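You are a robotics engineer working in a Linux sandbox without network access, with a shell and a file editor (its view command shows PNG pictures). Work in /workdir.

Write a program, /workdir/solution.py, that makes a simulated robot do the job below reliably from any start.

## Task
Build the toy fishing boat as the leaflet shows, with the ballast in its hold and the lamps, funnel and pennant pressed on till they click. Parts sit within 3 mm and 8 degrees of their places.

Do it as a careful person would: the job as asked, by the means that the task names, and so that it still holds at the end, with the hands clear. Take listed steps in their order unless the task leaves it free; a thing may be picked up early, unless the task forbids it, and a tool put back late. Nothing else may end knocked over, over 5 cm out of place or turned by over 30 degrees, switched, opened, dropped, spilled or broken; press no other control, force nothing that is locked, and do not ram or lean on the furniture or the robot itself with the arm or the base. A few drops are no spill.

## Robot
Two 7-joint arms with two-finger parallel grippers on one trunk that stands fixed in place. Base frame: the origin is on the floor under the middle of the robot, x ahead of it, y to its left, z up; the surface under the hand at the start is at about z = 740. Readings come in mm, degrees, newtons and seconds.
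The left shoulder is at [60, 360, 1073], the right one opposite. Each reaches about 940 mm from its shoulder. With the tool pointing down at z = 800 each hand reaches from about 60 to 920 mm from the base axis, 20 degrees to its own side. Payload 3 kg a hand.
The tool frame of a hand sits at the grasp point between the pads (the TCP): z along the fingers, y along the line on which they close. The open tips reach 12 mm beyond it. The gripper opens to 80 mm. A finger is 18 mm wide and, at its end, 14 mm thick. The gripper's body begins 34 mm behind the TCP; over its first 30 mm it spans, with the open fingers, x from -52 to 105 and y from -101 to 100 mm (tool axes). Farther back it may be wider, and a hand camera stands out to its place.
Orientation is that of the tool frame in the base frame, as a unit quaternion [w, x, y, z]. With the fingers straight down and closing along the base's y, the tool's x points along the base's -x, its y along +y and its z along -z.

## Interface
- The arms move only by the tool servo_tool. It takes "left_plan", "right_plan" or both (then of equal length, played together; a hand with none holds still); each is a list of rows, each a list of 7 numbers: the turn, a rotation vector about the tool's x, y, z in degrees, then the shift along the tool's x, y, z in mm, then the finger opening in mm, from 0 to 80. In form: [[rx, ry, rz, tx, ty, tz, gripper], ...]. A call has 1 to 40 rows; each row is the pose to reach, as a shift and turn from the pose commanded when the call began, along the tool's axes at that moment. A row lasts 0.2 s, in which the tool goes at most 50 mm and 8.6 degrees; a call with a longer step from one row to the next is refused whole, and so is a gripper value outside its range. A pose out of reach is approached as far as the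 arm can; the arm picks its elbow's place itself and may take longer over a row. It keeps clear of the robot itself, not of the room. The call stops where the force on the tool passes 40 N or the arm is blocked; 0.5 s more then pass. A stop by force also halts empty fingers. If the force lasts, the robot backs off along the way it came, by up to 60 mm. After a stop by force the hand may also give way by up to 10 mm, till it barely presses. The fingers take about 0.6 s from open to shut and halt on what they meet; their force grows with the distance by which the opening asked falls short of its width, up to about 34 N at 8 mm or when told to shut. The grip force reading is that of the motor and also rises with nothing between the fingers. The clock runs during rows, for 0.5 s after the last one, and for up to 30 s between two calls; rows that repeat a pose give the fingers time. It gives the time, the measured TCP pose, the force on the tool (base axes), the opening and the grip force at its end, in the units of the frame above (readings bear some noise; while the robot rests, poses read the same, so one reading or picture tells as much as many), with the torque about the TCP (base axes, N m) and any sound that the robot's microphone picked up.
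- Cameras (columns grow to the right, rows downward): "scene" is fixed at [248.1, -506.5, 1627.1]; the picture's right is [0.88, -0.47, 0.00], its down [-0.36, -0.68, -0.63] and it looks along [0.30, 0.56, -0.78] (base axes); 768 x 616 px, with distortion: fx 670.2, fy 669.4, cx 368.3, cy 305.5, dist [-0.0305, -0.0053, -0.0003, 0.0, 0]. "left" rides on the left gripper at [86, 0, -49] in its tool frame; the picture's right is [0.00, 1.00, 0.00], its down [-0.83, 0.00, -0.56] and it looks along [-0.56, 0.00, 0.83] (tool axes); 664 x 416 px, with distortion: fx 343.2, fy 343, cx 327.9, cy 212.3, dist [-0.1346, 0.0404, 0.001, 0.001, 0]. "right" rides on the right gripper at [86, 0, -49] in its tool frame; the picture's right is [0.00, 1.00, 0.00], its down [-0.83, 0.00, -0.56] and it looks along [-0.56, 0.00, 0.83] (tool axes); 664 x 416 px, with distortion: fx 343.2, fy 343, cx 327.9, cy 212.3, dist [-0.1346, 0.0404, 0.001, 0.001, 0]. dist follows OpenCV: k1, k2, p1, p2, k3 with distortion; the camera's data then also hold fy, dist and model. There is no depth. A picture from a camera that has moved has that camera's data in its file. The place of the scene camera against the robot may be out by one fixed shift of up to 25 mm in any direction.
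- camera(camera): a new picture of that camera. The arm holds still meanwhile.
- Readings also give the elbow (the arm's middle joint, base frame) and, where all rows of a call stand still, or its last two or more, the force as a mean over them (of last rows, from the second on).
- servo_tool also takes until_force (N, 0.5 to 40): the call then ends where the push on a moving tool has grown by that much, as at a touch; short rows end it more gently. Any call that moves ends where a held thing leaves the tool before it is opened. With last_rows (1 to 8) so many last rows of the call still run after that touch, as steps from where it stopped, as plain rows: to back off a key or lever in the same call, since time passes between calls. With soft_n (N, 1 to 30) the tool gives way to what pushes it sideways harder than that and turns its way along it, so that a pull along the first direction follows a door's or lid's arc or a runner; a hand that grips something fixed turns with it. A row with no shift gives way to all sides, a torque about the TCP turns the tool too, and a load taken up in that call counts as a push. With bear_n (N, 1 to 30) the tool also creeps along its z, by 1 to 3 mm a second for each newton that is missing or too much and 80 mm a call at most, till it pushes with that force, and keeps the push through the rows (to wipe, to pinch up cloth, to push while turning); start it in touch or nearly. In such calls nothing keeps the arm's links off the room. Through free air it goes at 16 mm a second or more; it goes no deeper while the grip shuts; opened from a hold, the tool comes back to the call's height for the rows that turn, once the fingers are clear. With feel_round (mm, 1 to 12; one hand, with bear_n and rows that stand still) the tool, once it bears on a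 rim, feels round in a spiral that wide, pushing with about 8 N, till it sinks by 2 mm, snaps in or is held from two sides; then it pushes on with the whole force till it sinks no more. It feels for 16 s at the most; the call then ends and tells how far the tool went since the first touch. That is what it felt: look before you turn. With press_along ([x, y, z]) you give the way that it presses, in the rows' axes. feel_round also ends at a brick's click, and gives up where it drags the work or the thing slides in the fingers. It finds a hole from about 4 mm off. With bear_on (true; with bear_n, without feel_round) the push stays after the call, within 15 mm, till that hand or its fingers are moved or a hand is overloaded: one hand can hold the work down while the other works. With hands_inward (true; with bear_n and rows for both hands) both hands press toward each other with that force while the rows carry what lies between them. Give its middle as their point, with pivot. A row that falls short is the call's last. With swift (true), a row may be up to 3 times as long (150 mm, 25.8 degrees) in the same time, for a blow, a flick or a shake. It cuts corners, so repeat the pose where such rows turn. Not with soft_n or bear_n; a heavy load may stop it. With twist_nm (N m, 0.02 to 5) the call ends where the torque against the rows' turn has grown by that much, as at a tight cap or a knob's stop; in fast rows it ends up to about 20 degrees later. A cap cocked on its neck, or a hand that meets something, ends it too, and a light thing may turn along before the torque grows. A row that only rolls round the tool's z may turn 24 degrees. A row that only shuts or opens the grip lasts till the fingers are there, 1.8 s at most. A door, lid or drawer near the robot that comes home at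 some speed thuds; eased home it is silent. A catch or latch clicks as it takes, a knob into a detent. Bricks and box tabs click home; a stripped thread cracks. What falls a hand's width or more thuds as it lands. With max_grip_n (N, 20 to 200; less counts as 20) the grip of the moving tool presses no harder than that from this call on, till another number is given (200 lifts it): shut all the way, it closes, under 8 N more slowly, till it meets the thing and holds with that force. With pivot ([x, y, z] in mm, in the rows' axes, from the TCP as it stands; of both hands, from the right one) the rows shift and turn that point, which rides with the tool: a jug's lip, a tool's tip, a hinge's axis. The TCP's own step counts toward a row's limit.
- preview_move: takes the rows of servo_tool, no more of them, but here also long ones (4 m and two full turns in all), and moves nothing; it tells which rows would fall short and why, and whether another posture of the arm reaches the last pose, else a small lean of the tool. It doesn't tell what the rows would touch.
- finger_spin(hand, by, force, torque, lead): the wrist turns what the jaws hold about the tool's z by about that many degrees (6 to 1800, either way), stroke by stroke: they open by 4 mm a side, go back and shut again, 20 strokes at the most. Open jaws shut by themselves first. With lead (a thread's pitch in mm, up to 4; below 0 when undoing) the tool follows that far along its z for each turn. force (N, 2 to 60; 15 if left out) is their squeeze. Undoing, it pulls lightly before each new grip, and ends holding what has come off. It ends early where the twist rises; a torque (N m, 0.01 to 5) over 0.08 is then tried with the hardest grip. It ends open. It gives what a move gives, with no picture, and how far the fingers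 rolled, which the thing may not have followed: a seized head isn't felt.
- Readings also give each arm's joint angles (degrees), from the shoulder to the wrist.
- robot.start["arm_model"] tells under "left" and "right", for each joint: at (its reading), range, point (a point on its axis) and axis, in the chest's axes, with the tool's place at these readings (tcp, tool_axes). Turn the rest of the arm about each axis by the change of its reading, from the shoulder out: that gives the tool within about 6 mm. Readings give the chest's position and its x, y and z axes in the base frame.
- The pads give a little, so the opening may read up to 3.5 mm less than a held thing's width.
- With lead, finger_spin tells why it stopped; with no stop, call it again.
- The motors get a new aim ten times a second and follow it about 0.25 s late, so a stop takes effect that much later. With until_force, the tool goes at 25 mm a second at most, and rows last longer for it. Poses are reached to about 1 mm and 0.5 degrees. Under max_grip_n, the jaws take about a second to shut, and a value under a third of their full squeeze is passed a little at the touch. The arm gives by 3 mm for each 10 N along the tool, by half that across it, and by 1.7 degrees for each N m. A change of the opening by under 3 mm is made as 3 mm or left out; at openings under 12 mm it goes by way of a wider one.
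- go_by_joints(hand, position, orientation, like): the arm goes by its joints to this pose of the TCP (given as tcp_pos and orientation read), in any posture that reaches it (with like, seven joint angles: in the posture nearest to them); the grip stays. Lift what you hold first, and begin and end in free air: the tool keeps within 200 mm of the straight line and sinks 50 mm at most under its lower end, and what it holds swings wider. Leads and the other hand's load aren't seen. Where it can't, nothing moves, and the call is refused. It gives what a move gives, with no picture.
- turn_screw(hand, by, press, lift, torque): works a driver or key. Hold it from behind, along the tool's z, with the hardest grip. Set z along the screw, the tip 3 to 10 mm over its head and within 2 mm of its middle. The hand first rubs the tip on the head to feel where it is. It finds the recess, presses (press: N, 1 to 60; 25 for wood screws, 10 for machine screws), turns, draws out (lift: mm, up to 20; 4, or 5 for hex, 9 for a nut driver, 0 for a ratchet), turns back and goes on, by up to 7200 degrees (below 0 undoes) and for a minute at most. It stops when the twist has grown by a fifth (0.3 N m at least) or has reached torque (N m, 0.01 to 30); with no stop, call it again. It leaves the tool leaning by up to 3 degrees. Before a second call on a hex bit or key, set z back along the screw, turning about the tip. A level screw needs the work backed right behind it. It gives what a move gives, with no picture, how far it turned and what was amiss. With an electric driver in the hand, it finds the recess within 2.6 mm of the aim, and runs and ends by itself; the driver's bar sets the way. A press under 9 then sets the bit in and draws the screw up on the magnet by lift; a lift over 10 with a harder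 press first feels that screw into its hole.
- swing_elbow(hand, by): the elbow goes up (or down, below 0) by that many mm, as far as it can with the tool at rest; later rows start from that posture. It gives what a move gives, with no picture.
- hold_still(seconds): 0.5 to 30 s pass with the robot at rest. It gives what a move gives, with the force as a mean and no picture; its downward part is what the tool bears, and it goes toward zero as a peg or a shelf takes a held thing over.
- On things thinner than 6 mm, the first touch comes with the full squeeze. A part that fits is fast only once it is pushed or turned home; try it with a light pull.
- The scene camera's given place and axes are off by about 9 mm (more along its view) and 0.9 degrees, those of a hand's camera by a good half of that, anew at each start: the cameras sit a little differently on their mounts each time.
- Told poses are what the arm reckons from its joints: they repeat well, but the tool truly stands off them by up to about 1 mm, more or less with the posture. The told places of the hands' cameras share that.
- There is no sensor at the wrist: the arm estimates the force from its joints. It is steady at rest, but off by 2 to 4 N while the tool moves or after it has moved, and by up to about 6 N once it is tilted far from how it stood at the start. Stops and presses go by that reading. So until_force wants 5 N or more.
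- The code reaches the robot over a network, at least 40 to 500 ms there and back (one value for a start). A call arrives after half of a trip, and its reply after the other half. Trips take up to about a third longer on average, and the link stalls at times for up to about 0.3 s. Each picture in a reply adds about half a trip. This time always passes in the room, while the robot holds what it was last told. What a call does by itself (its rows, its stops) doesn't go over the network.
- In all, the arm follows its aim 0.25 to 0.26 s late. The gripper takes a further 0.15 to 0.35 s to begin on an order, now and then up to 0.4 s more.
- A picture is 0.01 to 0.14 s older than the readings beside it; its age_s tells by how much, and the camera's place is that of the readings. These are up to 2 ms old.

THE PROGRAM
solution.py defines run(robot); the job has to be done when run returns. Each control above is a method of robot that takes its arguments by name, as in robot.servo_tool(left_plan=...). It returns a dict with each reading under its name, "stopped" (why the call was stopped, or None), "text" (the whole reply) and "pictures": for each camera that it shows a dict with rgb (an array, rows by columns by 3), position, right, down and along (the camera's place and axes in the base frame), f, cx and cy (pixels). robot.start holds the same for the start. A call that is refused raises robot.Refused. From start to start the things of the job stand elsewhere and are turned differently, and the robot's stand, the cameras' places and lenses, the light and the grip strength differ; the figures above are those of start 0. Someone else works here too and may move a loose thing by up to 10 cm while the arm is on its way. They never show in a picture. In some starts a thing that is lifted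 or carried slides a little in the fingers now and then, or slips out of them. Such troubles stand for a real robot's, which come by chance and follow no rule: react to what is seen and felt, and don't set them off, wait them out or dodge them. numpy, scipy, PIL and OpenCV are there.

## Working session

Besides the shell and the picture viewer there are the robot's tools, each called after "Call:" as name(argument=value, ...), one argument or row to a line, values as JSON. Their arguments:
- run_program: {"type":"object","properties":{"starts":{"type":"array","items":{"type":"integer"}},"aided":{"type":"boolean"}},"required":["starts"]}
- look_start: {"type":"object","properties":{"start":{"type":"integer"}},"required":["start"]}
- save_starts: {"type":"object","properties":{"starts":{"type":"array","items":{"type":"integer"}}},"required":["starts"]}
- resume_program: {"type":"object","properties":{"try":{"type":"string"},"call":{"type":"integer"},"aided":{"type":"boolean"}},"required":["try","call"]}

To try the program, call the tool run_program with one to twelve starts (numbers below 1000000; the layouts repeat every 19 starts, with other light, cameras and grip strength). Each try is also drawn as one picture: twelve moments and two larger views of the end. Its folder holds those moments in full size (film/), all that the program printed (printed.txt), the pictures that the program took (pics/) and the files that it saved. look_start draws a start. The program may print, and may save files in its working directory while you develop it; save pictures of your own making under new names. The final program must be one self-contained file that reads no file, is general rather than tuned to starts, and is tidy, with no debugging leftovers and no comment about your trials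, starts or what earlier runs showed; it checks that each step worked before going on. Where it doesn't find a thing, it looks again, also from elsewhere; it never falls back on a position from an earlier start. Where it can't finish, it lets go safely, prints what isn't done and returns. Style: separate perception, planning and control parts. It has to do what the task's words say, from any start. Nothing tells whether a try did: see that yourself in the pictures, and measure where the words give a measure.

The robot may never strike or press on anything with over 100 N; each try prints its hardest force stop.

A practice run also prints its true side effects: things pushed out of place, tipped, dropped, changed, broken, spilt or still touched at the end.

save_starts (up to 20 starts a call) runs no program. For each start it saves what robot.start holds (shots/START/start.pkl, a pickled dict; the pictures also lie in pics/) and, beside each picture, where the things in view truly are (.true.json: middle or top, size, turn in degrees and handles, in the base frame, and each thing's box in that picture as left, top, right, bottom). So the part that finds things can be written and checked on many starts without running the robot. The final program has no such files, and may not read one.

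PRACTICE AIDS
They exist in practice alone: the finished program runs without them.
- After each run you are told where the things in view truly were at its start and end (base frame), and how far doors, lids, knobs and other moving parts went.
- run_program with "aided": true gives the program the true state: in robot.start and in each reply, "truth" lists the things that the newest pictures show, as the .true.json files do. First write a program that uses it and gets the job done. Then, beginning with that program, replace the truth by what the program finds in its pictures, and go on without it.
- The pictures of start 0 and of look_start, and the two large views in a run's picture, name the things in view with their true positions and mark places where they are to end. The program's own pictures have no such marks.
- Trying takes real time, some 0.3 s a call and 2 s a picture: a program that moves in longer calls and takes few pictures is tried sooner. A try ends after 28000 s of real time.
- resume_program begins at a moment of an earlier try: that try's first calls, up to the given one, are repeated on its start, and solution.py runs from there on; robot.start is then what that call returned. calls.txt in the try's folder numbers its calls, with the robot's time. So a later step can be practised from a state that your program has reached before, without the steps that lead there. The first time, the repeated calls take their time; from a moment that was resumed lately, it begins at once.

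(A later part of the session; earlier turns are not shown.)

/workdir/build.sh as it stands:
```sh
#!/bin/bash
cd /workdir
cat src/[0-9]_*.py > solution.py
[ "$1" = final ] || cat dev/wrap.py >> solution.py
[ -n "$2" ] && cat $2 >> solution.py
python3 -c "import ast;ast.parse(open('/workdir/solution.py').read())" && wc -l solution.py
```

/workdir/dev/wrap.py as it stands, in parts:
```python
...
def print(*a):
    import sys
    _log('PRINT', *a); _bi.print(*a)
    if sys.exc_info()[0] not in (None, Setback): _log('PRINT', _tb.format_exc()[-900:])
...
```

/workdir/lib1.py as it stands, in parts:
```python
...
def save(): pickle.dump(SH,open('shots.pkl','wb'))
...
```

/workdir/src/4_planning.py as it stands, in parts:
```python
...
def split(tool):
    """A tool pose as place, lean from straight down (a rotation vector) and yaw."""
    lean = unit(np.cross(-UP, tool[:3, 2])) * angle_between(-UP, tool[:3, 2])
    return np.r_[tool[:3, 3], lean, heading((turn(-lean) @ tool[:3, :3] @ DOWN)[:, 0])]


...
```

```bash
cd /workdir; ./build.sh final; cp solution.py dev/final_v2.py; md5sum solution.py; diff dev/final_v1.py solution.py | head -150; python3 -m pyflakes solution.py 2>&1 | head
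```

```text
2105 solution.py
d90fb987a8c0bbfb3b8d3c98563b3b46  solution.py
1111a1112
> CAUTIONS = (1.0, 0.3)           # the share of the extra room around the leaflet and clutter that is kept, by choice
1182c1183
<         """Balls that cover forearm and wrist, as rows of middle and radius. The forearm bulges toward the other arm."""
---
>         """For each posture, balls (middle, radius) over forearm and wrist. The forearm bulges toward the other arm."""
1189c1190
<         return np.vstack([np.c_[middle, np.full(len(middle), radius)] for middle, radius in middles])
---
>         return np.stack([np.c_[middle, np.full(len(middle), radius)] for middle, radius in middles], 1)
1225,1227c1226,1230
<         distances, nearest = self.tree.query(balls[:, :3], distance_upper_bound=balls[:, 3].max() + 2 * self.PLENTY)
<         gaps = np.minimum(distances - np.r_[self.extra, 0][nearest], balls[:, 2] - TABLE_Z) - balls[:, 3]
<         return gaps.min(initial=self.PLENTY)
---
>         """The room of a set of balls, or of each of several sets."""
>         middles, radii = balls[..., :3], balls[..., 3]
>         distances, nearest = self.tree.query(middles, distance_upper_bound=radii.max() + 2 * self.PLENTY)
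>         gaps = np.minimum(distances - np.r_[self.extra, 0][nearest], middles[..., 2] - TABLE_Z) - radii
>         return gaps.min(-1, initial=self.PLENTY)
1347c1350
<     """Tool poses along straight legs between stations, which are given as split() gives them."""
---
>     """Tool poses, two to a step, along straight legs between stations that are given as split() gives them."""
1350,1351c1353,1354
<         rows = int(np.ceil(max(norm((b - a)[:3]) / step, (norm((b - a)[3:6]) + abs(b[6] - a[6])) / 7)))
<         path += [pose(v[:3], turn(v[3:6]) @ aim(v[6])) for v in np.linspace(a, b, rows + 1)[1:]]
---
>         steps = int(np.ceil(max(norm((b - a)[:3]) / step, (norm((b - a)[3:6]) + abs(b[6] - a[6])) / 7)))
>         path += [pose(v[:3], turn(v[3:6]) @ aim(v[6])) for v in np.linspace(a, b, 2 * steps + 1)[1:]]
1380c1383
<     room: float
---
>     lack: float             # how much less room it leaves than is wanted
1444c1447
<         for caution in (1.0, 0.3):
---
>         for caution in CAUTIONS:
1482c1485
<         routes = (self.route(move.side, *leg, room) for leg in legs)
---
>         routes = (self.route_in(room, move.side, *leg) for leg in legs)
1527c1530
<         rooms = {move.side: self.surroundings(move.side, caution=0.3)}
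---
>         rooms = {move.side: self.surroundings(move.side, caution=CAUTIONS[-1])}
1586c1589
<         for_arm = room.for_balls(self.kinematics[move.side].balls(postures)) - 8 * room.caution
---
>         for_arm = room.for_balls(self.kinematics[move.side].balls(postures)).min() - 8 * room.caution
1600c1603
<         room = self.surroundings(move.side, move.part.shape, 0.3)
---
>         room = self.surroundings(move.side, move.part.shape, CAUTIONS[-1])
1609,1610c1612,1613
<         postures = kinematics.follow(path, joints)
<         return postures is None or self.surroundings(side, caution=0.3).for_balls(kinematics.balls(postures)) > 0
---
>         postures, room = kinematics.follow(path, joints), self.surroundings(side, caution=CAUTIONS[-1])
>         return postures is None or room.for_balls(kinematics.balls(postures)).min() > 0
1612,1614c1615,1623
<     def route(self, side, start, joints, goal, opening, load=None, room=None):
<         """A way through the air, as low as leaves room; None if there is none. load is a held part's points."""
<         kinematics, room, found = self.kinematics[side], room or self.surroundings(side), []
---
>     def route(self, side, start, joints, goal, opening, load=None):
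>         """A way through the air, with full caution if there is one; None if there is none at all."""
>         routes = (self.route_in(self.surroundings(side, caution=caution), side, start, joints, goal, opening, load)
>                   for caution in CAUTIONS)
>         return next(filter(None, routes), None)
> 
>     def route_in(self, room, side, start, joints, goal, opening, load):
>         """A way as low as leaves room; None if there is none. load is a held part's points."""
>         kinematics, ends, found = self.kinematics[side], np.array([start, goal]), []
1620c1629,1636
<         wanted = min(18 if load is None else 11, room_at(start) - 1, room_at(goal) - 1)
---
>         def wanted_at(tools):
>             """The room to keep. Only over a tight end is it as little as there, and it grows with the way from it."""
>             away = norm(np.array(tools)[:, None, :2, 3] - ends[:, :2, 3], axis=2)
>             return np.minimum((at_ends + away / 8).min(1), 18 if load is None else 11)
> 
>         at_ends = np.array([room_at(end) - 1 for end in ends])
>         if at_ends.min() < 0 and room.caution == 1:
>             return None
1626c1642,1643
<                 path = through(stations) or [goal]
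---
>                 passed = through(stations) or [goal, goal]
>                 path = passed[1::2]
1632c1649,1650
<                 least = min([wanted, room.for_balls(kinematics.balls(postures))] + [room_at(tool) for tool in path])
---
>                 for_arm, wanted = room.for_balls(kinematics.balls(postures)).repeat(2), wanted_at(passed)
>                 rooms = np.minimum(for_arm, [room_at(tool) for tool in passed])
1634c1652,1653
<                 route = Route(path, least, bent and kinematics.strain(postures[len(path) // 4:]).max() < np.inf,
---
>                 route = Route(path, (wanted - rooms).max(initial=0),
>                               bent and kinematics.strain(postures[len(path) // 4:]).max() < np.inf,
1636c1655
<                 if least == wanted and route.easy:
---
>                 if route.easy and not route.lack:
1638c1657
<                 if least > min(wanted - 1, 3):
---
>                 if (rooms > np.minimum(wanted - 1, 3)).all():
1640c1659,1661
<         return max(found, key=lambda route: (route.within_limits, route.room), default=None)
---
>         return max(found, key=lambda route: (route.within_limits, -route.lack), default=None)
> 
> 
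python3.13: No module named pyflakes
```

```bash
cd /workdir; python3 - <<'E'
f='src/4_planning.py'; s=open(f).read(); open(f,'w').write(s.rstrip('\n')+'\n')
E
./build.sh final; sed -n 1656,1668p solution.py; python3 - <<'E'
import re; s=open('/workdir/solution.py').read(); print('runs of 3+ blank lines:',len(re.findall(r'\n\n\n\n',s)),'longest line',max(map(len,s.splitlines())), 'open(' in s)
E
cp solution.py dev/final_v2.py; md5sum solution.py
```

```text
2103 solution.py
                    return route
                if (rooms > np.minimum(wanted - 1, 3)).all():
                    found.append(route)
        return max(found, key=lambda route: (route.within_limits, -route.lack), default=None)
# ======================================================================================
# Control
# ======================================================================================

TOUCH = 7.0     # the force at which a guarded move ends


class Setback(Exception):
    """A step has not worked; its part is to be looked for and tried again."""
runs of 3+ blank lines: 0 longest line 120 False
284eb665d159bc17cfc244bed1292f9a  solution.py
```

```bash
cd /workdir; python3 - <<'E'
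import glob
fs=sorted(glob.glob('src/[0-9]_*.py'))
for f in fs:
    s=open(f).read().strip('\n')+'\n'
    open(f,'w').write(s+('\n\n' if f!=fs[-1] else ''))
E
./build.sh final; grep -n -B3 -A1 '^# =====' solution.py | grep -v '=====' | cut -c1-100 | head -60; head -32 solution.py; cp solution.py dev/final_v2.py; md5sum solution.py
```

```text
2106 solution.py
16-from scipy.spatial import cKDTree
17-from scipy.spatial.transform import Rotation
18-
20-# Geometry
22-
--
236-        return np.r_[self.skin[:, :3], self.corners, self.edges[self.edges[:, 12] > 0, :3]]
237-
238-
240-# The kit, as the leaflet shows it
242-
--
496-    ]
497-
498-
500-# Perception
502-
--
1103-        self.loose.pop(part, None)
1104-
1105-
1107-# Planning
1109-
--
1660-        return max(found, key=lambda route: (route.within_limits, -route.lack), default=None)
1661-
1662-
1664-# Control
1666-
--
1769-                                              orientation=[w, x, y, z], like=joints.tolist()))
1770-
1771-
1773-# The job
1775-
"""Builds the toy fishing boat from its leaflet with two arms and their hand cameras.

The file's parts: geometry, the kit's shapes, perception, planning, control, and the job that joins them.
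Lengths are in mm, angles in degrees, forces in N; a pose is a 4 x 4 matrix.
"""
from contextlib import suppress
from dataclasses import dataclass, field, replace
from functools import cached_property
from heapq import heappop, heappush
from itertools import count, islice, product
from operator import itemgetter

import cv2
import numpy as np
from numpy.linalg import inv, norm
from scipy.spatial import cKDTree
from scipy.spatial.transform import Rotation

# ======================================================================================
# Geometry
# ======================================================================================

UP = np.array([0.0, 0.0, 1.0])
DOWN = np.diag([-1.0, 1.0, -1.0])


def rot(axis, angle):
    """The rotation by an angle about 'x', 'y' or 'z'."""
    i, j = {'x': (1, 2), 'y': (2, 0), 'z': (0, 1)}[axis]
    c, s = np.cos(np.radians(angle)), np.sin(np.radians(angle))
    matrix = np.eye(3)
    matrix[i, i], matrix[i, j], matrix[j, i], matrix[j, j] = c, -s, s, c
1ceafe964e5792828978678f99a20775  solution.py
```

Call:
run_program(
  starts=[2017,2001,2002,2003,2004,2005,2006,2007,2008,2009],
)

```text
start 2017: the program ran to its end; ended at 1267 s after 442 calls; force stops 0; side effects: none; picture: runs/043_start2017/film.png
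truly, at the start (base frame, mm): ballast weight middle [526.0, -332.0, 750.0], turned 26.0 degrees; hatch cover middle [702.0, -430.0, 751.0], turned -89.0 degrees; deck house middle [655.0, 260.0, 752.0], turned -139.0 degrees; wheelhouse middle [529.0, 259.0, 753.0], turned -167.0 degrees; wheelhouse roof middle [730.0, 12.0, 744.0], turned -173.0 degrees; net drum middle [743.0, 87.0, 755.0], turned 98.0 degrees; toy lifebuoy middle [453.0, 165.0, 745.0], turned 3.0 degrees; mast middle [730.0, -278.0, 809.0], turned -56.0 degrees; lookout tub middle [512.0, -430.0, 747.0], turned 93.0 degrees; roof lamp middle [445.0, -181.0, 747.0], turned -73.0 degrees; port lamp middle [647.0, -368.0, 747.0], turned 64.0 degrees; starboard lamp middle [887.0, -266.0, 747.0], turned 49.0 degrees; ship funnel middle [493.0, -42.0, 752.0], turned -43.0 degrees; pennant middle [403.0, -53.0, 745.0], turned -32.0 degrees; mast block middle [730.0, -278.0, 754.0], turned -56.0 degrees; toy hull middle [610.0, -50.0, 809.0], turned -90.0 degrees
truly, at the end (base frame, mm): hatch cover middle [610.0, -114.0, 802.0], turned 90.0 degrees; deck house middle [610.0, -31.0, 809.0], turned -90.0 degrees; wheelhouse middle [610.0, -54.0, 834.0], turned 180.0 degrees; wheelhouse roof middle [610.0, -53.0, 851.0], turned -90.0 degrees; net drum middle [610.0, 52.0, 814.0], turned 90.0 degrees; toy lifebuoy middle [610.0, 102.0, 802.0], turned 0.0 degrees; mast middle [610.0, -172.0, 830.0], turned -123.0 degrees; lookout tub middle [610.0, -172.0, 871.0], turned 39.0 degrees; roof lamp middle [610.0, -54.0, 867.0], turned -90.0 degrees; port lamp middle [652.0, -54.0, 807.0], turned -13.0 degrees; starboard lamp middle [568.0, -54.0, 807.0], turned -166.0 degrees; ship funnel middle [610.0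, -6.0, 840.0], turned -107.0 degrees; pennant middle [610.0, -185.0, 898.0], turned -91.0 degrees
The boat is built.

start 2001: the program ran to its end; ended at 1209 s after 469 calls; force stops 0; side effects: none; picture: runs/043_start2001/film.png
truly, at the start (base frame, mm): ballast weight middle [446.0, -275.0, 750.0], turned 83.0 degrees; hatch cover middle [799.0, -304.0, 751.0], turned -24.0 degrees; deck house middle [799.0, 266.0, 752.0], turned -27.0 degrees; wheelhouse middle [684.0, 349.0, 753.0], turned 6.0 degrees; wheelhouse roof middle [512.0, 366.0, 744.0], turned 170.0 degrees; net drum middle [830.0, -34.0, 755.0], turned -60.0 degrees; toy lifebuoy middle [452.0, 86.0, 745.0], turned 164.0 degrees; mast middle [668.0, -218.0, 809.0], turned -92.0 degrees; lookout tub middle [653.0, -334.0, 747.0], turned -110.0 degrees; roof lamp middle [770.0, -152.0, 747.0], turned -164.0 degrees; port lamp middle [746.0, -214.0, 747.0], turned 14.0 degrees; starboard lamp middle [446.0, -168.0, 747.0], turned -84.0 degrees; ship funnel middle [801.0, 83.0, 752.0], turned -22.0 degrees; pennant middle [525.0, -59.0, 745.0], turned -57.0 degrees; mast block middle [668.0, -218.0, 754.0], turned -92.0 degrees; toy hull middle [660.0, 50.0, 809.0], turned -90.0 degrees
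truly, at the end (base frame, mm): hatch cover middle [659.0, -19.0, 802.0], turned 90.0 degrees; deck house middle [660.0, 66.0, 809.0], turned -90.0 degrees; wheelhouse middle [660.0, 42.0, 834.0], turned 0.0 degrees; wheelhouse roof middle [659.0, 43.0, 851.0], turned 90.0 degrees; net drum middle [660.0, 148.0, 814.0], turned -90.0 degrees; toy lifebuoy middle [659.0, 199.0, 802.0], turned 94.0 degrees; mast middle [660.0, -76.0, 830.0], turned 176.0 degrees; lookout tub middle [660.0, -76.0, 871.0], turned 175.0 degrees; roof lamp middle [660.0, 43.0, 867.0], turned -75.0 degrees; port lamp middle [702.0, 43.0, 807.0], turned 2.0 degrees; starboard lamp middle [618.0, 42.0, 807.0], turned 74.0 degrees; ship funnel middle [660.0, 91.0, 840.0], turned -77.0 degrees; pennant middle [660.0, -89.0, 898.0], turned -91.0 degrees
The boat is built.

start 2002: the program ran to its end; ended at 1389 s after 511 calls; force stops 0; side effects: none; picture: runs/043_start2002/film.png
truly, at the start (base frame, mm): ballast weight middle [795.0, -307.0, 750.0], turned -95.0 degrees; hatch cover middle [529.0, -228.0, 751.0], turned -174.0 degrees; deck house middle [432.0, 144.0, 752.0], turned 13.0 degrees; wheelhouse middle [665.0, 377.0, 753.0], turned -125.0 degrees; wheelhouse roof middle [782.0, 435.0, 744.0], turned 23.0 degrees; net drum middle [396.0, 276.0, 755.0], turned -87.0 degrees; toy lifebuoy middle [549.0, 51.0, 745.0], turned 73.0 degrees; mast middle [725.0, -174.0, 809.0], turned -119.0 degrees; lookout tub middle [469.0, -65.0, 747.0], turned -153.0 degrees; roof lamp middle [563.0, -27.0, 747.0], turned -140.0 degrees; port lamp middle [802.0, -50.0, 747.0], turned 10.0 degrees; starboard lamp middle [876.0, 314.0, 747.0], turned -142.0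 degrees; ship funnel middle [789.0, 162.0, 752.0], turned -66.0 degrees; pennant middle [628.0, -160.0, 745.0], turned -97.0 degrees; mast block middle [725.0, -174.0, 754.0], turned -119.0 degrees; toy hull middle [660.0, 100.0, 809.0], turned -90.0 degrees
truly, at the end (base frame, mm): hatch cover middle [659.0, 34.0, 802.0], turned 90.0 degrees; deck house middle [659.0, 118.0, 809.0], turned -90.0 degrees; wheelhouse middle [659.0, 95.0, 834.0], turned 0.0 degrees; wheelhouse roof middle [659.0, 95.0, 851.0], turned 0.0 degrees; net drum middle [660.0, 201.0, 814.0], turned 90.0 degrees; toy lifebuoy middle [659.0, 252.0, 802.0], turned 7.0 degrees; mast middle [659.0, -23.0, 830.0], turned 170.0 degrees; lookout tub middle [659.0, -24.0, 871.0], turned 115.0 degrees; roof lamp middle [659.0, 95.0, 867.0], turned -80.0 degrees; port lamp middle [701.0, 95.0, 807.0], turned 104.0 degrees; starboard lamp middle [617.0, 95.0, 807.0], turned -140.0 degrees; ship funnel middle [659.0, 143.0, 840.0], turned 124.0 degrees; pennant middle [659.0, -37.0, 898.0], turned -89.0 degrees
funnel: it has slipped out of the fingers
wheelhouse: it has slipped out of the fingers
pennant: it has slipped out of the fingers
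The boat is built.

start 2003: the program ran to its end; ended at 1368 s after 456 calls; force stops 0; side effects: none; picture: runs/043_start2003/film.png
truly, at the start (base frame, mm): ballast weight middle [474.0, -194.0, 750.0], turned -128.0 degrees; hatch cover middle [458.0, -47.0, 751.0], turned 139.0 degrees; deck house middle [548.0, 376.0, 752.0], turned 127.0 degrees; wheelhouse middle [499.0, 238.0, 753.0], turned -149.0 degrees; wheelhouse roof middle [829.0, 299.0, 744.0], turned 163.0 degrees; net drum middle [649.0, 215.0, 755.0], turned -107.0 degrees; toy lifebuoy middle [784.0, -7.0, 745.0], turned -165.0 degrees; mast middle [663.0, -252.0, 809.0], turned -104.0 degrees; lookout tub middle [733.0, -297.0, 747.0], turned -42.0 degrees; roof lamp middle [744.0, 65.0, 747.0], turned 94.0 degrees; port lamp middle [617.0, -333.0, 747.0], turned 138.0 degrees; starboard lamp middle [739.0, -347.0, 747.0], turned 150.0 degrees; ship funnel middle [467.0, 83.0, 752.0], turned -65.0 degrees; pennant middle [404.0, -302.0, 745.0], turned -83.0 degrees; mast block middle [663.0, -252.0, 754.0], turned -104.0 degrees; toy hull middle [610.0, 0.0, 809.0], turned -90.0 degrees
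truly, at the end (base frame, mm): hatch cover middle [610.0, -67.0, 802.0], turned -90.0 degrees; deck house middle [610.0, 17.0, 809.0], turned -90.0 degrees; wheelhouse middle [610.0, -6.0, 834.0], turned -180.0 degrees; wheelhouse roof middle [610.0, -6.0, 851.0], turned -180.0 degrees; net drum middle [609.0, 100.0, 814.0], turned -89.0 degrees; toy lifebuoy middle [610.0, 150.0, 802.0], turned 92.0 degrees; mast middle [611.0, -124.0, 830.0], turned 166.0 degrees; lookout tub middle [611.0, -125.0, 871.0], turned -134.0 degrees; roof lamp middle [610.0, -6.0, 867.0], turned 5.0 degrees; port lamp middle [652.0, -6.0, 807.0], turned -154.0 degrees; starboard lamp middle [568.0, -6.0, 807.0], turned 117.0 degrees; ship funnel middle [610.0, 42.0, 840.0], turned -34.0 degrees; pennant middle [611.0, -138.0, 898.0], turned -89.0 degrees
The boat is built.

start 2004: the program ran to its end; ended at 1318 s after 501 calls; force stops 0; side effects: none; picture: runs/043_start2004/film.png
truly, at the start (base frame, mm): ballast weight middle [677.0, -244.0, 750.0], turned -89.0 degrees; hatch cover middle [509.0, -375.0, 751.0], turned 171.0 degrees; deck house middle [622.0, 274.0, 752.0], turned -124.0 degrees; wheelhouse middle [916.0, 219.0, 753.0], turned 3.0 degrees; wheelhouse roof middle [725.0, 247.0, 744.0], turned -151.0 degrees; net drum middle [514.0, 214.0, 755.0], turned 177.0 degrees; toy lifebuoy middle [540.0, 106.0, 745.0], turned 93.0 degrees; mast middle [761.0, -254.0, 809.0], turned -89.0 degrees; lookout tub middle [733.0, -356.0, 747.0], turned 158.0 degrees; roof lamp middle [526.0, -238.0, 747.0], turned -177.0 degrees; port lamp middle [794.0, 99.0, 747.0], turned 11.0 degrees; starboard lamp middle [643.0, -378.0, 747.0], turned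 -133.0 degrees; ship funnel middle [442.0, -68.0, 752.0], turned 61.0 degrees; pennant middle [663.0, -315.0, 745.0], turned 103.0 degrees; toy hull middle [660.0, 0.0, 809.0], turned -90.0 degrees; mast block middle [761.0, -254.0, 754.0], turned -89.0 degrees
truly, at the end (base frame, mm): hatch cover middle [660.0, -67.0, 802.0], turned 90.0 degrees; deck house middle [660.0, 18.0, 809.0], turned -90.0 degrees; wheelhouse middle [660.0, -6.0, 834.0], turned 180.0 degrees; wheelhouse roof middle [660.0, -6.0, 851.0], turned 90.0 degrees; net drum middle [659.0, 100.0, 814.0], turned -90.0 degrees; toy lifebuoy middle [660.0, 150.0, 802.0], turned -177.0 degrees; mast middle [659.0, -124.0, 830.0], turned -159.0 degrees; lookout tub middle [660.0, -124.0, 871.0], turned 76.0 degrees; roof lamp middle [660.0, -5.0, 867.0], turned -69.0 degrees; port lamp middle [702.0, -6.0, 807.0], turned 132.0 degrees; starboard lamp middle [618.0, -5.0, 807.0], turned -105.0 degrees; ship funnel middle [660.0, 43.0, 840.0], turned -89.0 degrees; pennant middle [660.0, -137.0, 898.0], turned -90.0 degrees
ballast: it has slipped out of the fingers
deck house: it has slipped out of the fingers
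The boat is built.

start 2005: the program ran to its end; ended at 1132 s after 459 calls; force stops 0; side effects: none; picture: runs/043_start2005/film.png
truly, at the start (base frame, mm): ballast weight middle [710.0, -348.0, 750.0], turned -6.0 degrees; hatch cover middle [604.0, -379.0, 751.0], turned 140.0 degrees; deck house middle [563.0, 382.0, 752.0], turned -21.0 degrees; wheelhouse middle [762.0, 231.0, 753.0], turned -3.0 degrees; wheelhouse roof middle [359.0, 98.0, 744.0], turned 112.0 degrees; net drum middle [558.0, 266.0, 755.0], turned -106.0 degrees; toy lifebuoy middle [786.0, 17.0, 745.0], turned -3.0 degrees; mast middle [727.0, -246.0, 809.0], turned -98.0 degrees; lookout tub middle [492.0, -210.0, 747.0], turned 163.0 degrees; roof lamp middle [710.0, -36.0, 747.0], turned -178.0 degrees; port lamp middle [672.0, 236.0, 747.0], turned -175.0 degrees; starboard lamp middle [736.0, -75.0, 747.0], turned -100.0 degrees; ship funnel middle [776.0, 293.0, 752.0], turned 103.0 degrees; mast block middle [727.0, -246.0, 754.0], turned -98.0 degrees; toy hull middle [610.0, 0.0, 809.0], turned -90.0 degrees
truly, at the end (base frame, mm): hatch cover middle [610.0, -68.0, 802.0], turned -90.0 degrees; deck house middle [610.0, 17.0, 809.0], turned -89.0 degrees; wheelhouse middle [610.0, -7.0, 834.0], turned -90.0 degrees; wheelhouse roof middle [610.0, -7.0, 851.0], turned 90.0 degrees; net drum middle [608.0, 99.0, 814.0], turned -90.0 degrees; toy lifebuoy middle [609.0, 149.0, 802.0], turned 95.0 degrees; mast middle [610.0, -125.0, 830.0], turned -172.0 degrees; lookout tub middle [610.0, -125.0, 871.0], turned 53.0 degrees; roof lamp middle [610.0, -7.0, 867.0], turned -96.0 degrees; port lamp middle [652.0, -6.0, 807.0], turned -46.0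 degrees; starboard lamp middle [568.0, -7.0, 807.0], turned -154.0 degrees; ship funnel middle [610.0, 41.0, 840.0], turned -49.0 degrees; pennant middle [610.0, -138.0, 898.0], turned -90.0 degrees
deck house: it has slipped out of the fingers
The boat is built.

start 2006: the program ran to its end; ended at 1151 s after 456 calls; force stops 0; side effects: none; picture: runs/043_start2006/film.png
truly, at the start (base frame, mm): ballast weight middle [570.0, -306.0, 750.0], turned -93.0 degrees; hatch cover middle [489.0, -90.0, 751.0], turned -174.0 degrees; deck house middle [471.0, 322.0, 752.0], turned 0.0 degrees; wheelhouse middle [537.0, 106.0, 753.0], turned 177.0 degrees; wheelhouse roof middle [787.0, 171.0, 744.0], turned 117.0 degrees; net drum middle [463.0, 156.0, 755.0], turned -114.0 degrees; toy lifebuoy middle [759.0, 82.0, 745.0], turned -172.0 degrees; mast middle [779.0, -250.0, 809.0], turned -95.0 degrees; lookout tub middle [506.0, 0.0, 747.0], turned -179.0 degrees; roof lamp middle [678.0, -292.0, 747.0], turned -168.0 degrees; port lamp middle [638.0, -302.0, 747.0], turned -16.0 degrees; starboard lamp middle [546.0, -170.0, 747.0], turned 82.0 degrees; ship funnel middle [785.0, -135.0, 752.0], turned -75.0 degrees; pennant middle [745.0, -450.0, 745.0], turned 151.0 degrees; mast block middle [779.0, -250.0, 754.0], turned -95.0 degrees; toy hull middle [660.0, 0.0, 809.0], turned -90.0 degrees
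truly, at the end (base frame, mm): hatch cover middle [658.0, -65.0, 802.0], turned -90.0 degrees; deck house middle [659.0, 19.0, 809.0], turned -90.0 degrees; wheelhouse middle [659.0, -3.0, 834.0], turned -91.0 degrees; wheelhouse roof middle [659.0, -4.0, 851.0], turned 0.0 degrees; net drum middle [660.0, 102.0, 814.0], turned 90.0 degrees; toy lifebuoy middle [660.0, 152.0, 802.0], turned 92.0 degrees; mast middle [658.0, -121.0, 830.0], turned 173.0 degrees; lookout tub middle [658.0, -122.0, 871.0], turned 90.0 degrees; roof lamp middle [659.0, -3.0, 867.0], turned -22.0 degrees; port lamp middle [701.0, -4.0, 807.0], turned -47.0 degrees; starboard lamp middle [617.0, -3.0, 807.0], turned 109.0 degrees; ship funnel middle [659.0, 45.0, 840.0], turned -56.0 degrees; pennant middle [658.0, -135.0, 898.0], turned -90.0 degrees
The boat is built.

start 2007: the program ran to its end; ended at 1463 s after 540 calls; force stops 0; side effects: none; picture: runs/043_start2007/film.png
truly, at the start (base frame, mm): ballast weight middle [512.0, -254.0, 750.0], turned 123.0 degrees; hatch cover middle [644.0, -220.0, 751.0], turned -117.0 degrees; deck house middle [685.0, 339.0, 752.0], turned -89.0 degrees; wheelhouse middle [488.0, 303.0, 753.0], turned -26.0 degrees; wheelhouse roof middle [767.0, 367.0, 744.0], turned -72.0 degrees; net drum middle [813.0, 236.0, 755.0], turned -19.0 degrees; toy lifebuoy middle [548.0, -50.0, 745.0], turned -155.0 degrees; mast middle [785.0, -245.0, 809.0], turned -110.0 degrees; lookout tub middle [686.0, -342.0, 747.0], turned -44.0 degrees; roof lamp middle [521.0, -167.0, 747.0], turned 60.0 degrees; port lamp middle [772.0, 85.0, 747.0], turned 103.0 degrees; starboard lamp middle [540.0, 208.0, 747.0], turned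 57.0 degrees; ship funnel middle [497.0, 110.0, 752.0], turned -80.0 degrees; pennant middle [768.0, -19.0, 745.0], turned -79.0 degrees; mast block middle [785.0, -245.0, 754.0], turned -110.0 degrees; toy hull middle [660.0, 50.0, 809.0], turned -90.0 degrees
truly, at the end (base frame, mm): hatch cover middle [660.0, -17.0, 802.0], turned -90.0 degrees; deck house middle [660.0, 67.0, 809.0], turned -89.0 degrees; wheelhouse middle [661.0, 44.0, 834.0], turned -90.0 degrees; wheelhouse roof middle [660.0, 44.0, 851.0], turned -90.0 degrees; net drum middle [661.0, 150.0, 814.0], turned -90.0 degrees; toy lifebuoy middle [661.0, 200.0, 802.0], turned 92.0 degrees; mast middle [660.0, -75.0, 830.0], turned -148.0 degrees; lookout tub middle [660.0, -74.0, 871.0], turned -133.0 degrees; roof lamp middle [660.0, 44.0, 867.0], turned 74.0 degrees; port lamp middle [702.0, 44.0, 807.0], turned -45.0 degrees; starboard lamp middle [618.0, 44.0, 807.0], turned -146.0 degrees; ship funnel middle [660.0, 92.0, 840.0], turned -56.0 degrees; pennant middle [660.0, -88.0, 898.0], turned -91.0 degrees
port lamp: it is not where it was
mast: it has slipped out of the fingers
pennant: the fingers did not get down to it
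pennant: the fingers did not get down to it
The boat is built.

start 2008: the program ran to its end; ended at 1165 s after 463 calls; force stops 0; side effects: none; picture: runs/043_start2008/film.png
truly, at the start (base frame, mm): ballast weight middle [590.0, -255.0, 750.0], turned 1.0 degrees; hatch cover middle [504.0, 46.0, 751.0], turned -109.0 degrees; deck house middle [557.0, 331.0, 752.0], turned 14.0 degrees; wheelhouse middle [874.0, 324.0, 753.0], turned -86.0 degrees; wheelhouse roof middle [780.0, 261.0, 744.0], turned -37.0 degrees; net drum middle [811.0, 151.0, 755.0], turned 130.0 degrees; toy lifebuoy middle [488.0, 158.0, 745.0], turned 85.0 degrees; mast middle [765.0, -184.0, 809.0], turned -78.0 degrees; lookout tub middle [534.0, -82.0, 747.0], turned 94.0 degrees; roof lamp middle [846.0, -250.0, 747.0], turned 129.0 degrees; port lamp middle [819.0, -124.0, 747.0], turned -161.0 degrees; starboard lamp middle [682.0, 300.0, 747.0], turned -156.0 degrees; ship funnel middle [734.0, 353.0, 752.0], turned 60.0 degrees; pennant middle [814.0, -306.0, 745.0], turned 171.0 degrees; mast block middle [765.0, -184.0, 754.0], turned -78.0 degrees
truly, at the end (base frame, mm): hatch cover middle [661.0, -17.0, 802.0], turned 90.0 degrees; deck house middle [661.0, 67.0, 809.0], turned -90.0 degrees; wheelhouse middle [661.0, 44.0, 834.0], turned 0.0 degrees; wheelhouse roof middle [661.0, 44.0, 851.0], turned 1.0 degrees; net drum middle [661.0, 149.0, 814.0], turned 90.0 degrees; toy lifebuoy middle [661.0, 200.0, 802.0], turned 2.0 degrees; mast middle [660.0, -74.0, 830.0], turned -166.0 degrees; lookout tub middle [660.0, -74.0, 871.0], turned 8.0 degrees; roof lamp middle [661.0, 44.0, 867.0], turned 44.0 degrees; port lamp middle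 [703.0, 44.0, 807.0], turned -121.0 degrees; starboard lamp middle [619.0, 44.0, 807.0], turned -116.0 degrees; ship funnel middle [661.0, 92.0, 840.0], turned -95.0 degrees; pennant middle [660.0, -87.0, 898.0], turned -89.0 degrees
The boat is built.

start 2009: the program ran to its end; ended at 1271 s after 454 calls; force stops 1, the hardest at 40 N; side effects: none; picture: runs/043_start2009/film.png
truly, at the start (base frame, mm): ballast weight middle [478.0, -50.0, 750.0], turned -111.0 degrees; hatch cover middle [691.0, -301.0, 751.0], turned 131.0 degrees; deck house middle [532.0, 424.0, 752.0], turned 88.0 degrees; wheelhouse middle [425.0, 221.0, 753.0], turned -163.0 degrees; wheelhouse roof middle [442.0, 119.0, 744.0], turned -76.0 degrees; net drum middle [561.0, 342.0, 755.0], turned -81.0 degrees; toy lifebuoy middle [721.0, 81.0, 745.0], turned -174.0 degrees; mast middle [647.0, -187.0, 809.0], turned -89.0 degrees; lookout tub middle [403.0, -183.0, 747.0], turned -135.0 degrees; roof lamp middle [765.0, -3.0, 747.0], turned -124.0 degrees; port lamp middle [773.0, 188.0, 747.0], turned -111.0 degrees; starboard lamp middle [499.0, 244.0, 747.0], turned 33.0 degrees; ship funnel middle [795.0, 70.0, 752.0], turned -177.0 degrees; pennant middle [757.0, -96.0, 745.0], turned -16.0 degrees; mast block middle [647.0, -187.0, 754.0], turned -89.0 degrees; toy hull middle [610.0, 50.0, 809.0], turned -90.0 degrees
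truly, at the end (base frame, mm): hatch cover middle [610.0, -17.0, 802.0], turned -90.0 degrees; deck house middle [610.0, 67.0, 809.0], turned -90.0 degrees; wheelhouse middle [610.0, 44.0, 834.0], turned 179.0 degrees; wheelhouse roof middle [610.0, 44.0, 851.0], turned -90.0 degrees; net drum middle [610.0, 150.0, 814.0], turned 90.0 degrees; toy lifebuoy middle [610.0, 200.0, 802.0], turned 89.0 degrees; mast middle [610.0, -74.0, 830.0], turned -145.0 degrees; lookout tub middle [610.0, -74.0, 871.0], turned 129.0 degrees; roof lamp middle [610.0, 44.0, 867.0], turned 75.0 degrees; port lamp middle [652.0, 44.0, 807.0], turned 119.0 degrees; starboard lamp middle [568.0, 44.0, 807.0], turned -28.0 degrees; ship funnel middle [610.0, 92.0, 840.0], turned -49.0 degrees; pennant middle [610.0, -87.0, 898.0], turned -88.0 degrees
The boat is built.
```

View /workdir/runs/043_start2009/film.png

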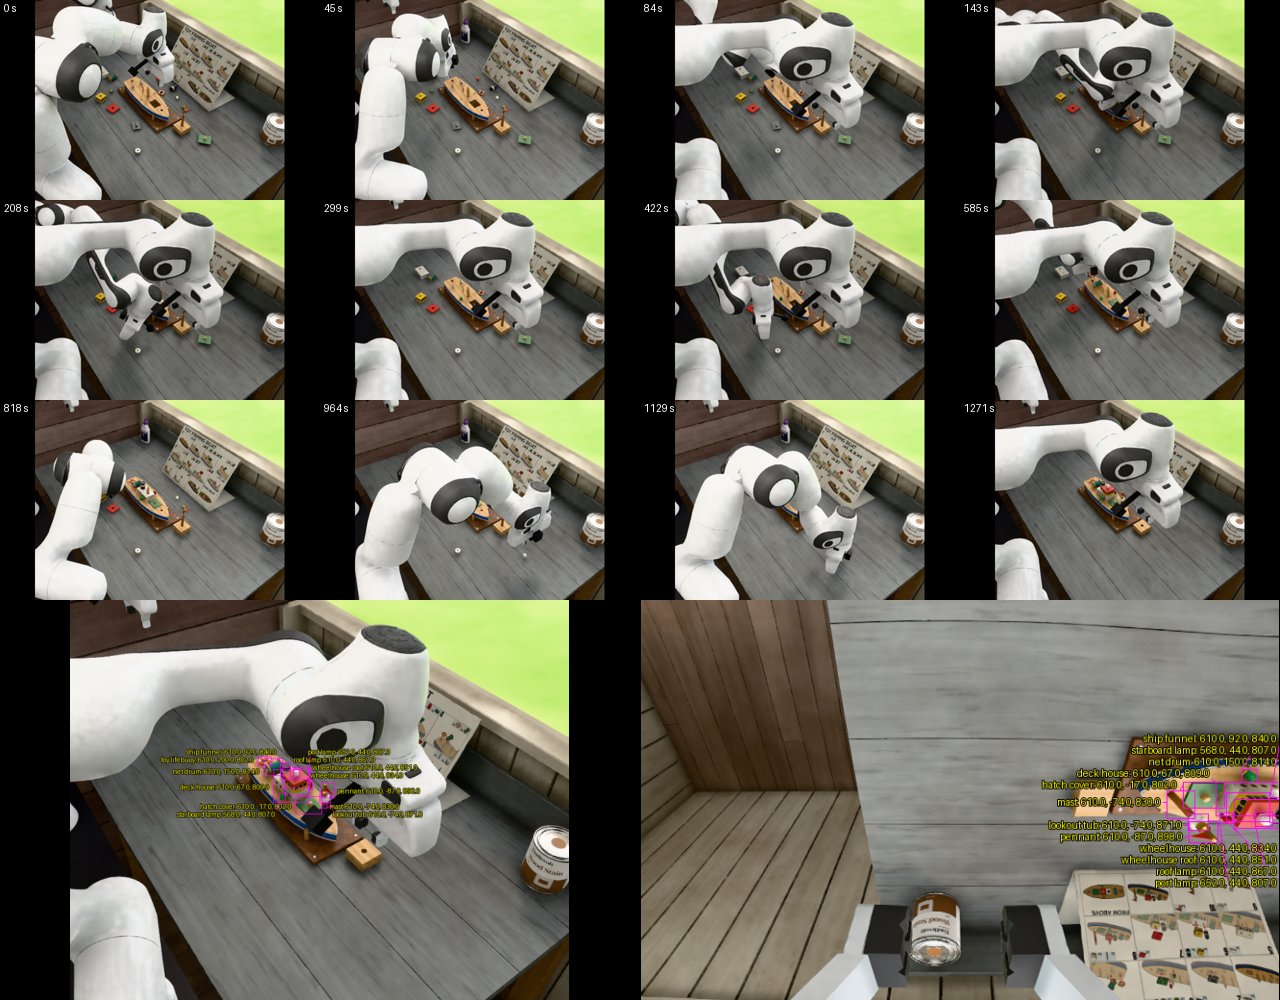

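```bash
cd /workdir; grep -v -E '^[0-9]+ [0-9.]+ s (servo_tool|camera|swing_elbow|go_by_joints)$' runs/043_start2009/calls.txt | head; ls runs/043_start2009 runs/043_start2009/film; python3 - <<'E'
from PIL import Image, ImageDraw
import glob,os
fs=sorted(glob.glob('runs/043_start2007/pics/*.png'),key=lambda f:int(os.path.basename(f).split('_')[0]))[-36:-6]
W,H=266,166
im=Image.new('RGB',(W*5,H*((len(fs)+4)//5)))
for i,f in enumerate(fs):
    a=Image.open(f).resize((W,H)); ImageDraw.Draw(a).text((4,4),os.path.basename(f),fill=(255,255,0)); im.paste(a,((i%5)*W,(i//5)*H))
im.save('v/m2007.png')
E
```

```text
runs/043_start2009:
calls.txt
film
film.png
pics
printed.txt
solution.py

runs/043_start2009/film:
00_0s.png
01_45s.png
02_84s.png
03_143s.png
04_208s.png
05_299s.png
06_422s.png
07_585s.png
08_818s.png
09_964s.png
10_1129s.png
11_1271s.png
```

View /workdir/v/m2007.png

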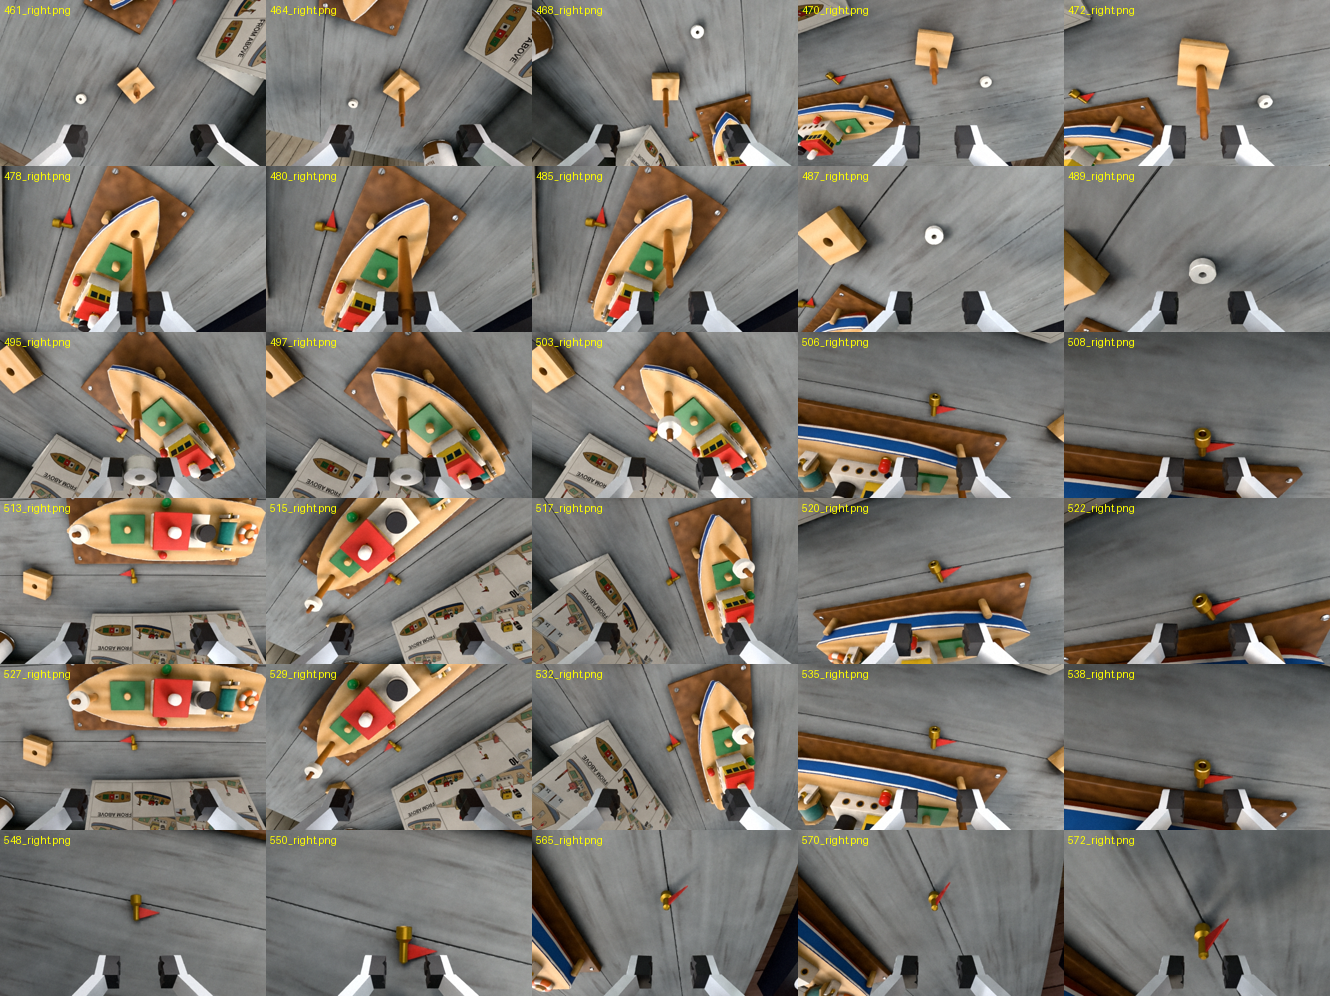

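```bash
cd /workdir; ./build.sh; grep -n "next_move == pennant" runs/036_start31/log.txt | cut -c1-200; grep -l "passed 40\|past 40\|40 N" runs/03[4-8]*/log.txt; grep -h "stopped" runs/03[4-8]*/log.txt | grep -v "force on the tool changed" | sed -e 's/.*stopped/stopped/' -e 's/[0-9]\+/N/g' | sort | uniq -c | sort -rn | head
```

```text
2180 solution.py
765: 387 1035.5 next_move == pennant right cost 15.6 w15 [774.5  -6.2 753.5] y-167 t-0 > [421.   98.1 753.5] y-167 t-0 final False (7.4s)
791: 400 1080.5 next_move == pennant right cost 9.6 w15 [417.8  97.9 756.3] y-167 t46 > [432.3  88.4 756.8] y150 t-33 final False (3.0s)
815: 412 1113.1 next_move == pennant right cost 0.1 w15 [423.1  93.7 753.5] y82 t-0 > [659.8 -75.5 893.8] y120 t0 final True (1.6s)
runs/035_start37/log.txt
     27 stopped in row N (right hand): it sank and bears again, or is held from two sides; the commanded pose is now t
     14 stopped in row N (left hand): it sank and bears again, or is held from two sides; the commanded pose is now th
      7 stopped in row N (right hand): the held thing left the tool; the commanded pose is now the measured one
      7 stopped in row N (left hand): the held thing left the tool; the commanded pose is now the measured one
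      2 stopped: it fell short
      1 stopped in row N (right hand): the force on the tool passed its limit at N N (the readings are from after the
```

Call:
run_program(
  starts=[2007,2009],
  aided=true,
)

```text
start 2007: the program ran to its end; ended at 1159 s after 458 calls; force stops 0; side effects: none; picture: runs/044_start2007/film.png
truly, at the start (base frame, mm): ballast weight middle [512.0, -254.0, 750.0], turned 123.0 degrees; hatch cover middle [644.0, -220.0, 751.0], turned -117.0 degrees; deck house middle [685.0, 339.0, 752.0], turned -89.0 degrees; wheelhouse middle [488.0, 303.0, 753.0], turned -26.0 degrees; wheelhouse roof middle [767.0, 367.0, 744.0], turned -72.0 degrees; net drum middle [813.0, 236.0, 755.0], turned -19.0 degrees; toy lifebuoy middle [548.0, -50.0, 745.0], turned -155.0 degrees; mast middle [785.0, -245.0, 809.0], turned -110.0 degrees; lookout tub middle [686.0, -342.0, 747.0], turned -44.0 degrees; roof lamp middle [521.0, -167.0, 747.0], turned 60.0 degrees; port lamp middle [772.0, 85.0, 747.0], turned 103.0 degrees; starboard lamp middle [540.0, 208.0, 747.0], turned 57.0 degrees; ship funnel middle [497.0, 110.0, 752.0], turned -80.0 degrees; pennant middle [768.0, -19.0, 745.0], turned -79.0 degrees; mast block middle [785.0, -245.0, 754.0], turned -110.0 degrees; toy hull middle [660.0, 50.0, 809.0], turned -90.0 degrees
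truly, at the end (base frame, mm): hatch cover middle [661.0, -15.0, 802.0], turned 91.0 degrees; deck house middle [661.0, 69.0, 809.0], turned -90.0 degrees; wheelhouse middle [660.0, 46.0, 834.0], turned -90.0 degrees; wheelhouse roof middle [660.0, 46.0, 851.0], turned -90.0 degrees; net drum middle [660.0, 152.0, 814.0], turned -90.0 degrees; toy lifebuoy middle [660.0, 203.0, 802.0], turned 93.0 degrees; mast middle [661.0, -72.0, 830.0], turned -170.0 degrees; lookout tub middle [661.0, -72.0, 871.0], turned -133.0 degrees; roof lamp middle [660.0, 46.0, 867.0], turned -105.0 degrees; port lamp middle [702.0, 46.0, 807.0], turned -94.0 degrees; starboard lamp middle [618.0, 46.0, 807.0], turned -166.0 degrees; ship funnel middle [660.0, 94.0, 840.0], turned -132.0 degrees; pennant middle [661.0, -85.0, 898.0], turned -90.0 degrees
The boat is built.
calls 458 pictures 108 clock 1158.8 real 691

start 2009: the program ran to its end; ended at 1280 s after 455 calls; force stops 0; side effects: none; picture: runs/044_start2009/film.png
truly, at the start (base frame, mm): ballast weight middle [478.0, -50.0, 750.0], turned -111.0 degrees; hatch cover middle [691.0, -301.0, 751.0], turned 131.0 degrees; deck house middle [532.0, 424.0, 752.0], turned 88.0 degrees; wheelhouse middle [425.0, 221.0, 753.0], turned -163.0 degrees; wheelhouse roof middle [442.0, 119.0, 744.0], turned -76.0 degrees; net drum middle [561.0, 342.0, 755.0], turned -81.0 degrees; toy lifebuoy middle [721.0, 81.0, 745.0], turned -174.0 degrees; mast middle [647.0, -187.0, 809.0], turned -89.0 degrees; lookout tub middle [403.0, -183.0, 747.0], turned -135.0 degrees; roof lamp middle [765.0, -3.0, 747.0], turned -124.0 degrees; port lamp middle [773.0, 188.0, 747.0], turned -111.0 degrees;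 starboard lamp middle [499.0, 244.0, 747.0], turned 33.0 degrees; ship funnel middle [795.0, 70.0, 752.0], turned -177.0 degrees; pennant middle [757.0, -96.0, 745.0], turned -16.0 degrees; mast block middle [647.0, -187.0, 754.0], turned -89.0 degrees; toy hull middle [610.0, 50.0, 809.0], turned -90.0 degrees
truly, at the end (base frame, mm): hatch cover middle [610.0, -18.0, 802.0], turned 90.0 degrees; deck house middle [610.0, 66.0, 809.0], turned -90.0 degrees; wheelhouse middle [610.0, 43.0, 834.0], turned -180.0 degrees; wheelhouse roof middle [610.0, 42.0, 851.0], turned -90.0 degrees; net drum middle [610.0, 149.0, 814.0], turned 90.0 degrees; toy lifebuoy middle [609.0, 198.0, 802.0], turned 94.0 degrees; mast middle [610.0, -75.0, 830.0], turned -154.0 degrees; lookout tub middle [610.0, -76.0, 871.0], turned 132.0 degrees; roof lamp middle [610.0, 43.0, 867.0], turned 32.0 degrees; port lamp middle [652.0, 43.0, 807.0], turned -173.0 degrees; starboard lamp middle [568.0, 43.0, 807.0], turned -13.0 degrees; ship funnel middle [610.0, 91.0, 840.0], turned -48.0 degrees; pennant middle [610.0, -89.0, 898.0], turned -92.0 degrees
The boat is built.
calls 455 pictures 105 clock 1280.1 real 765
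```

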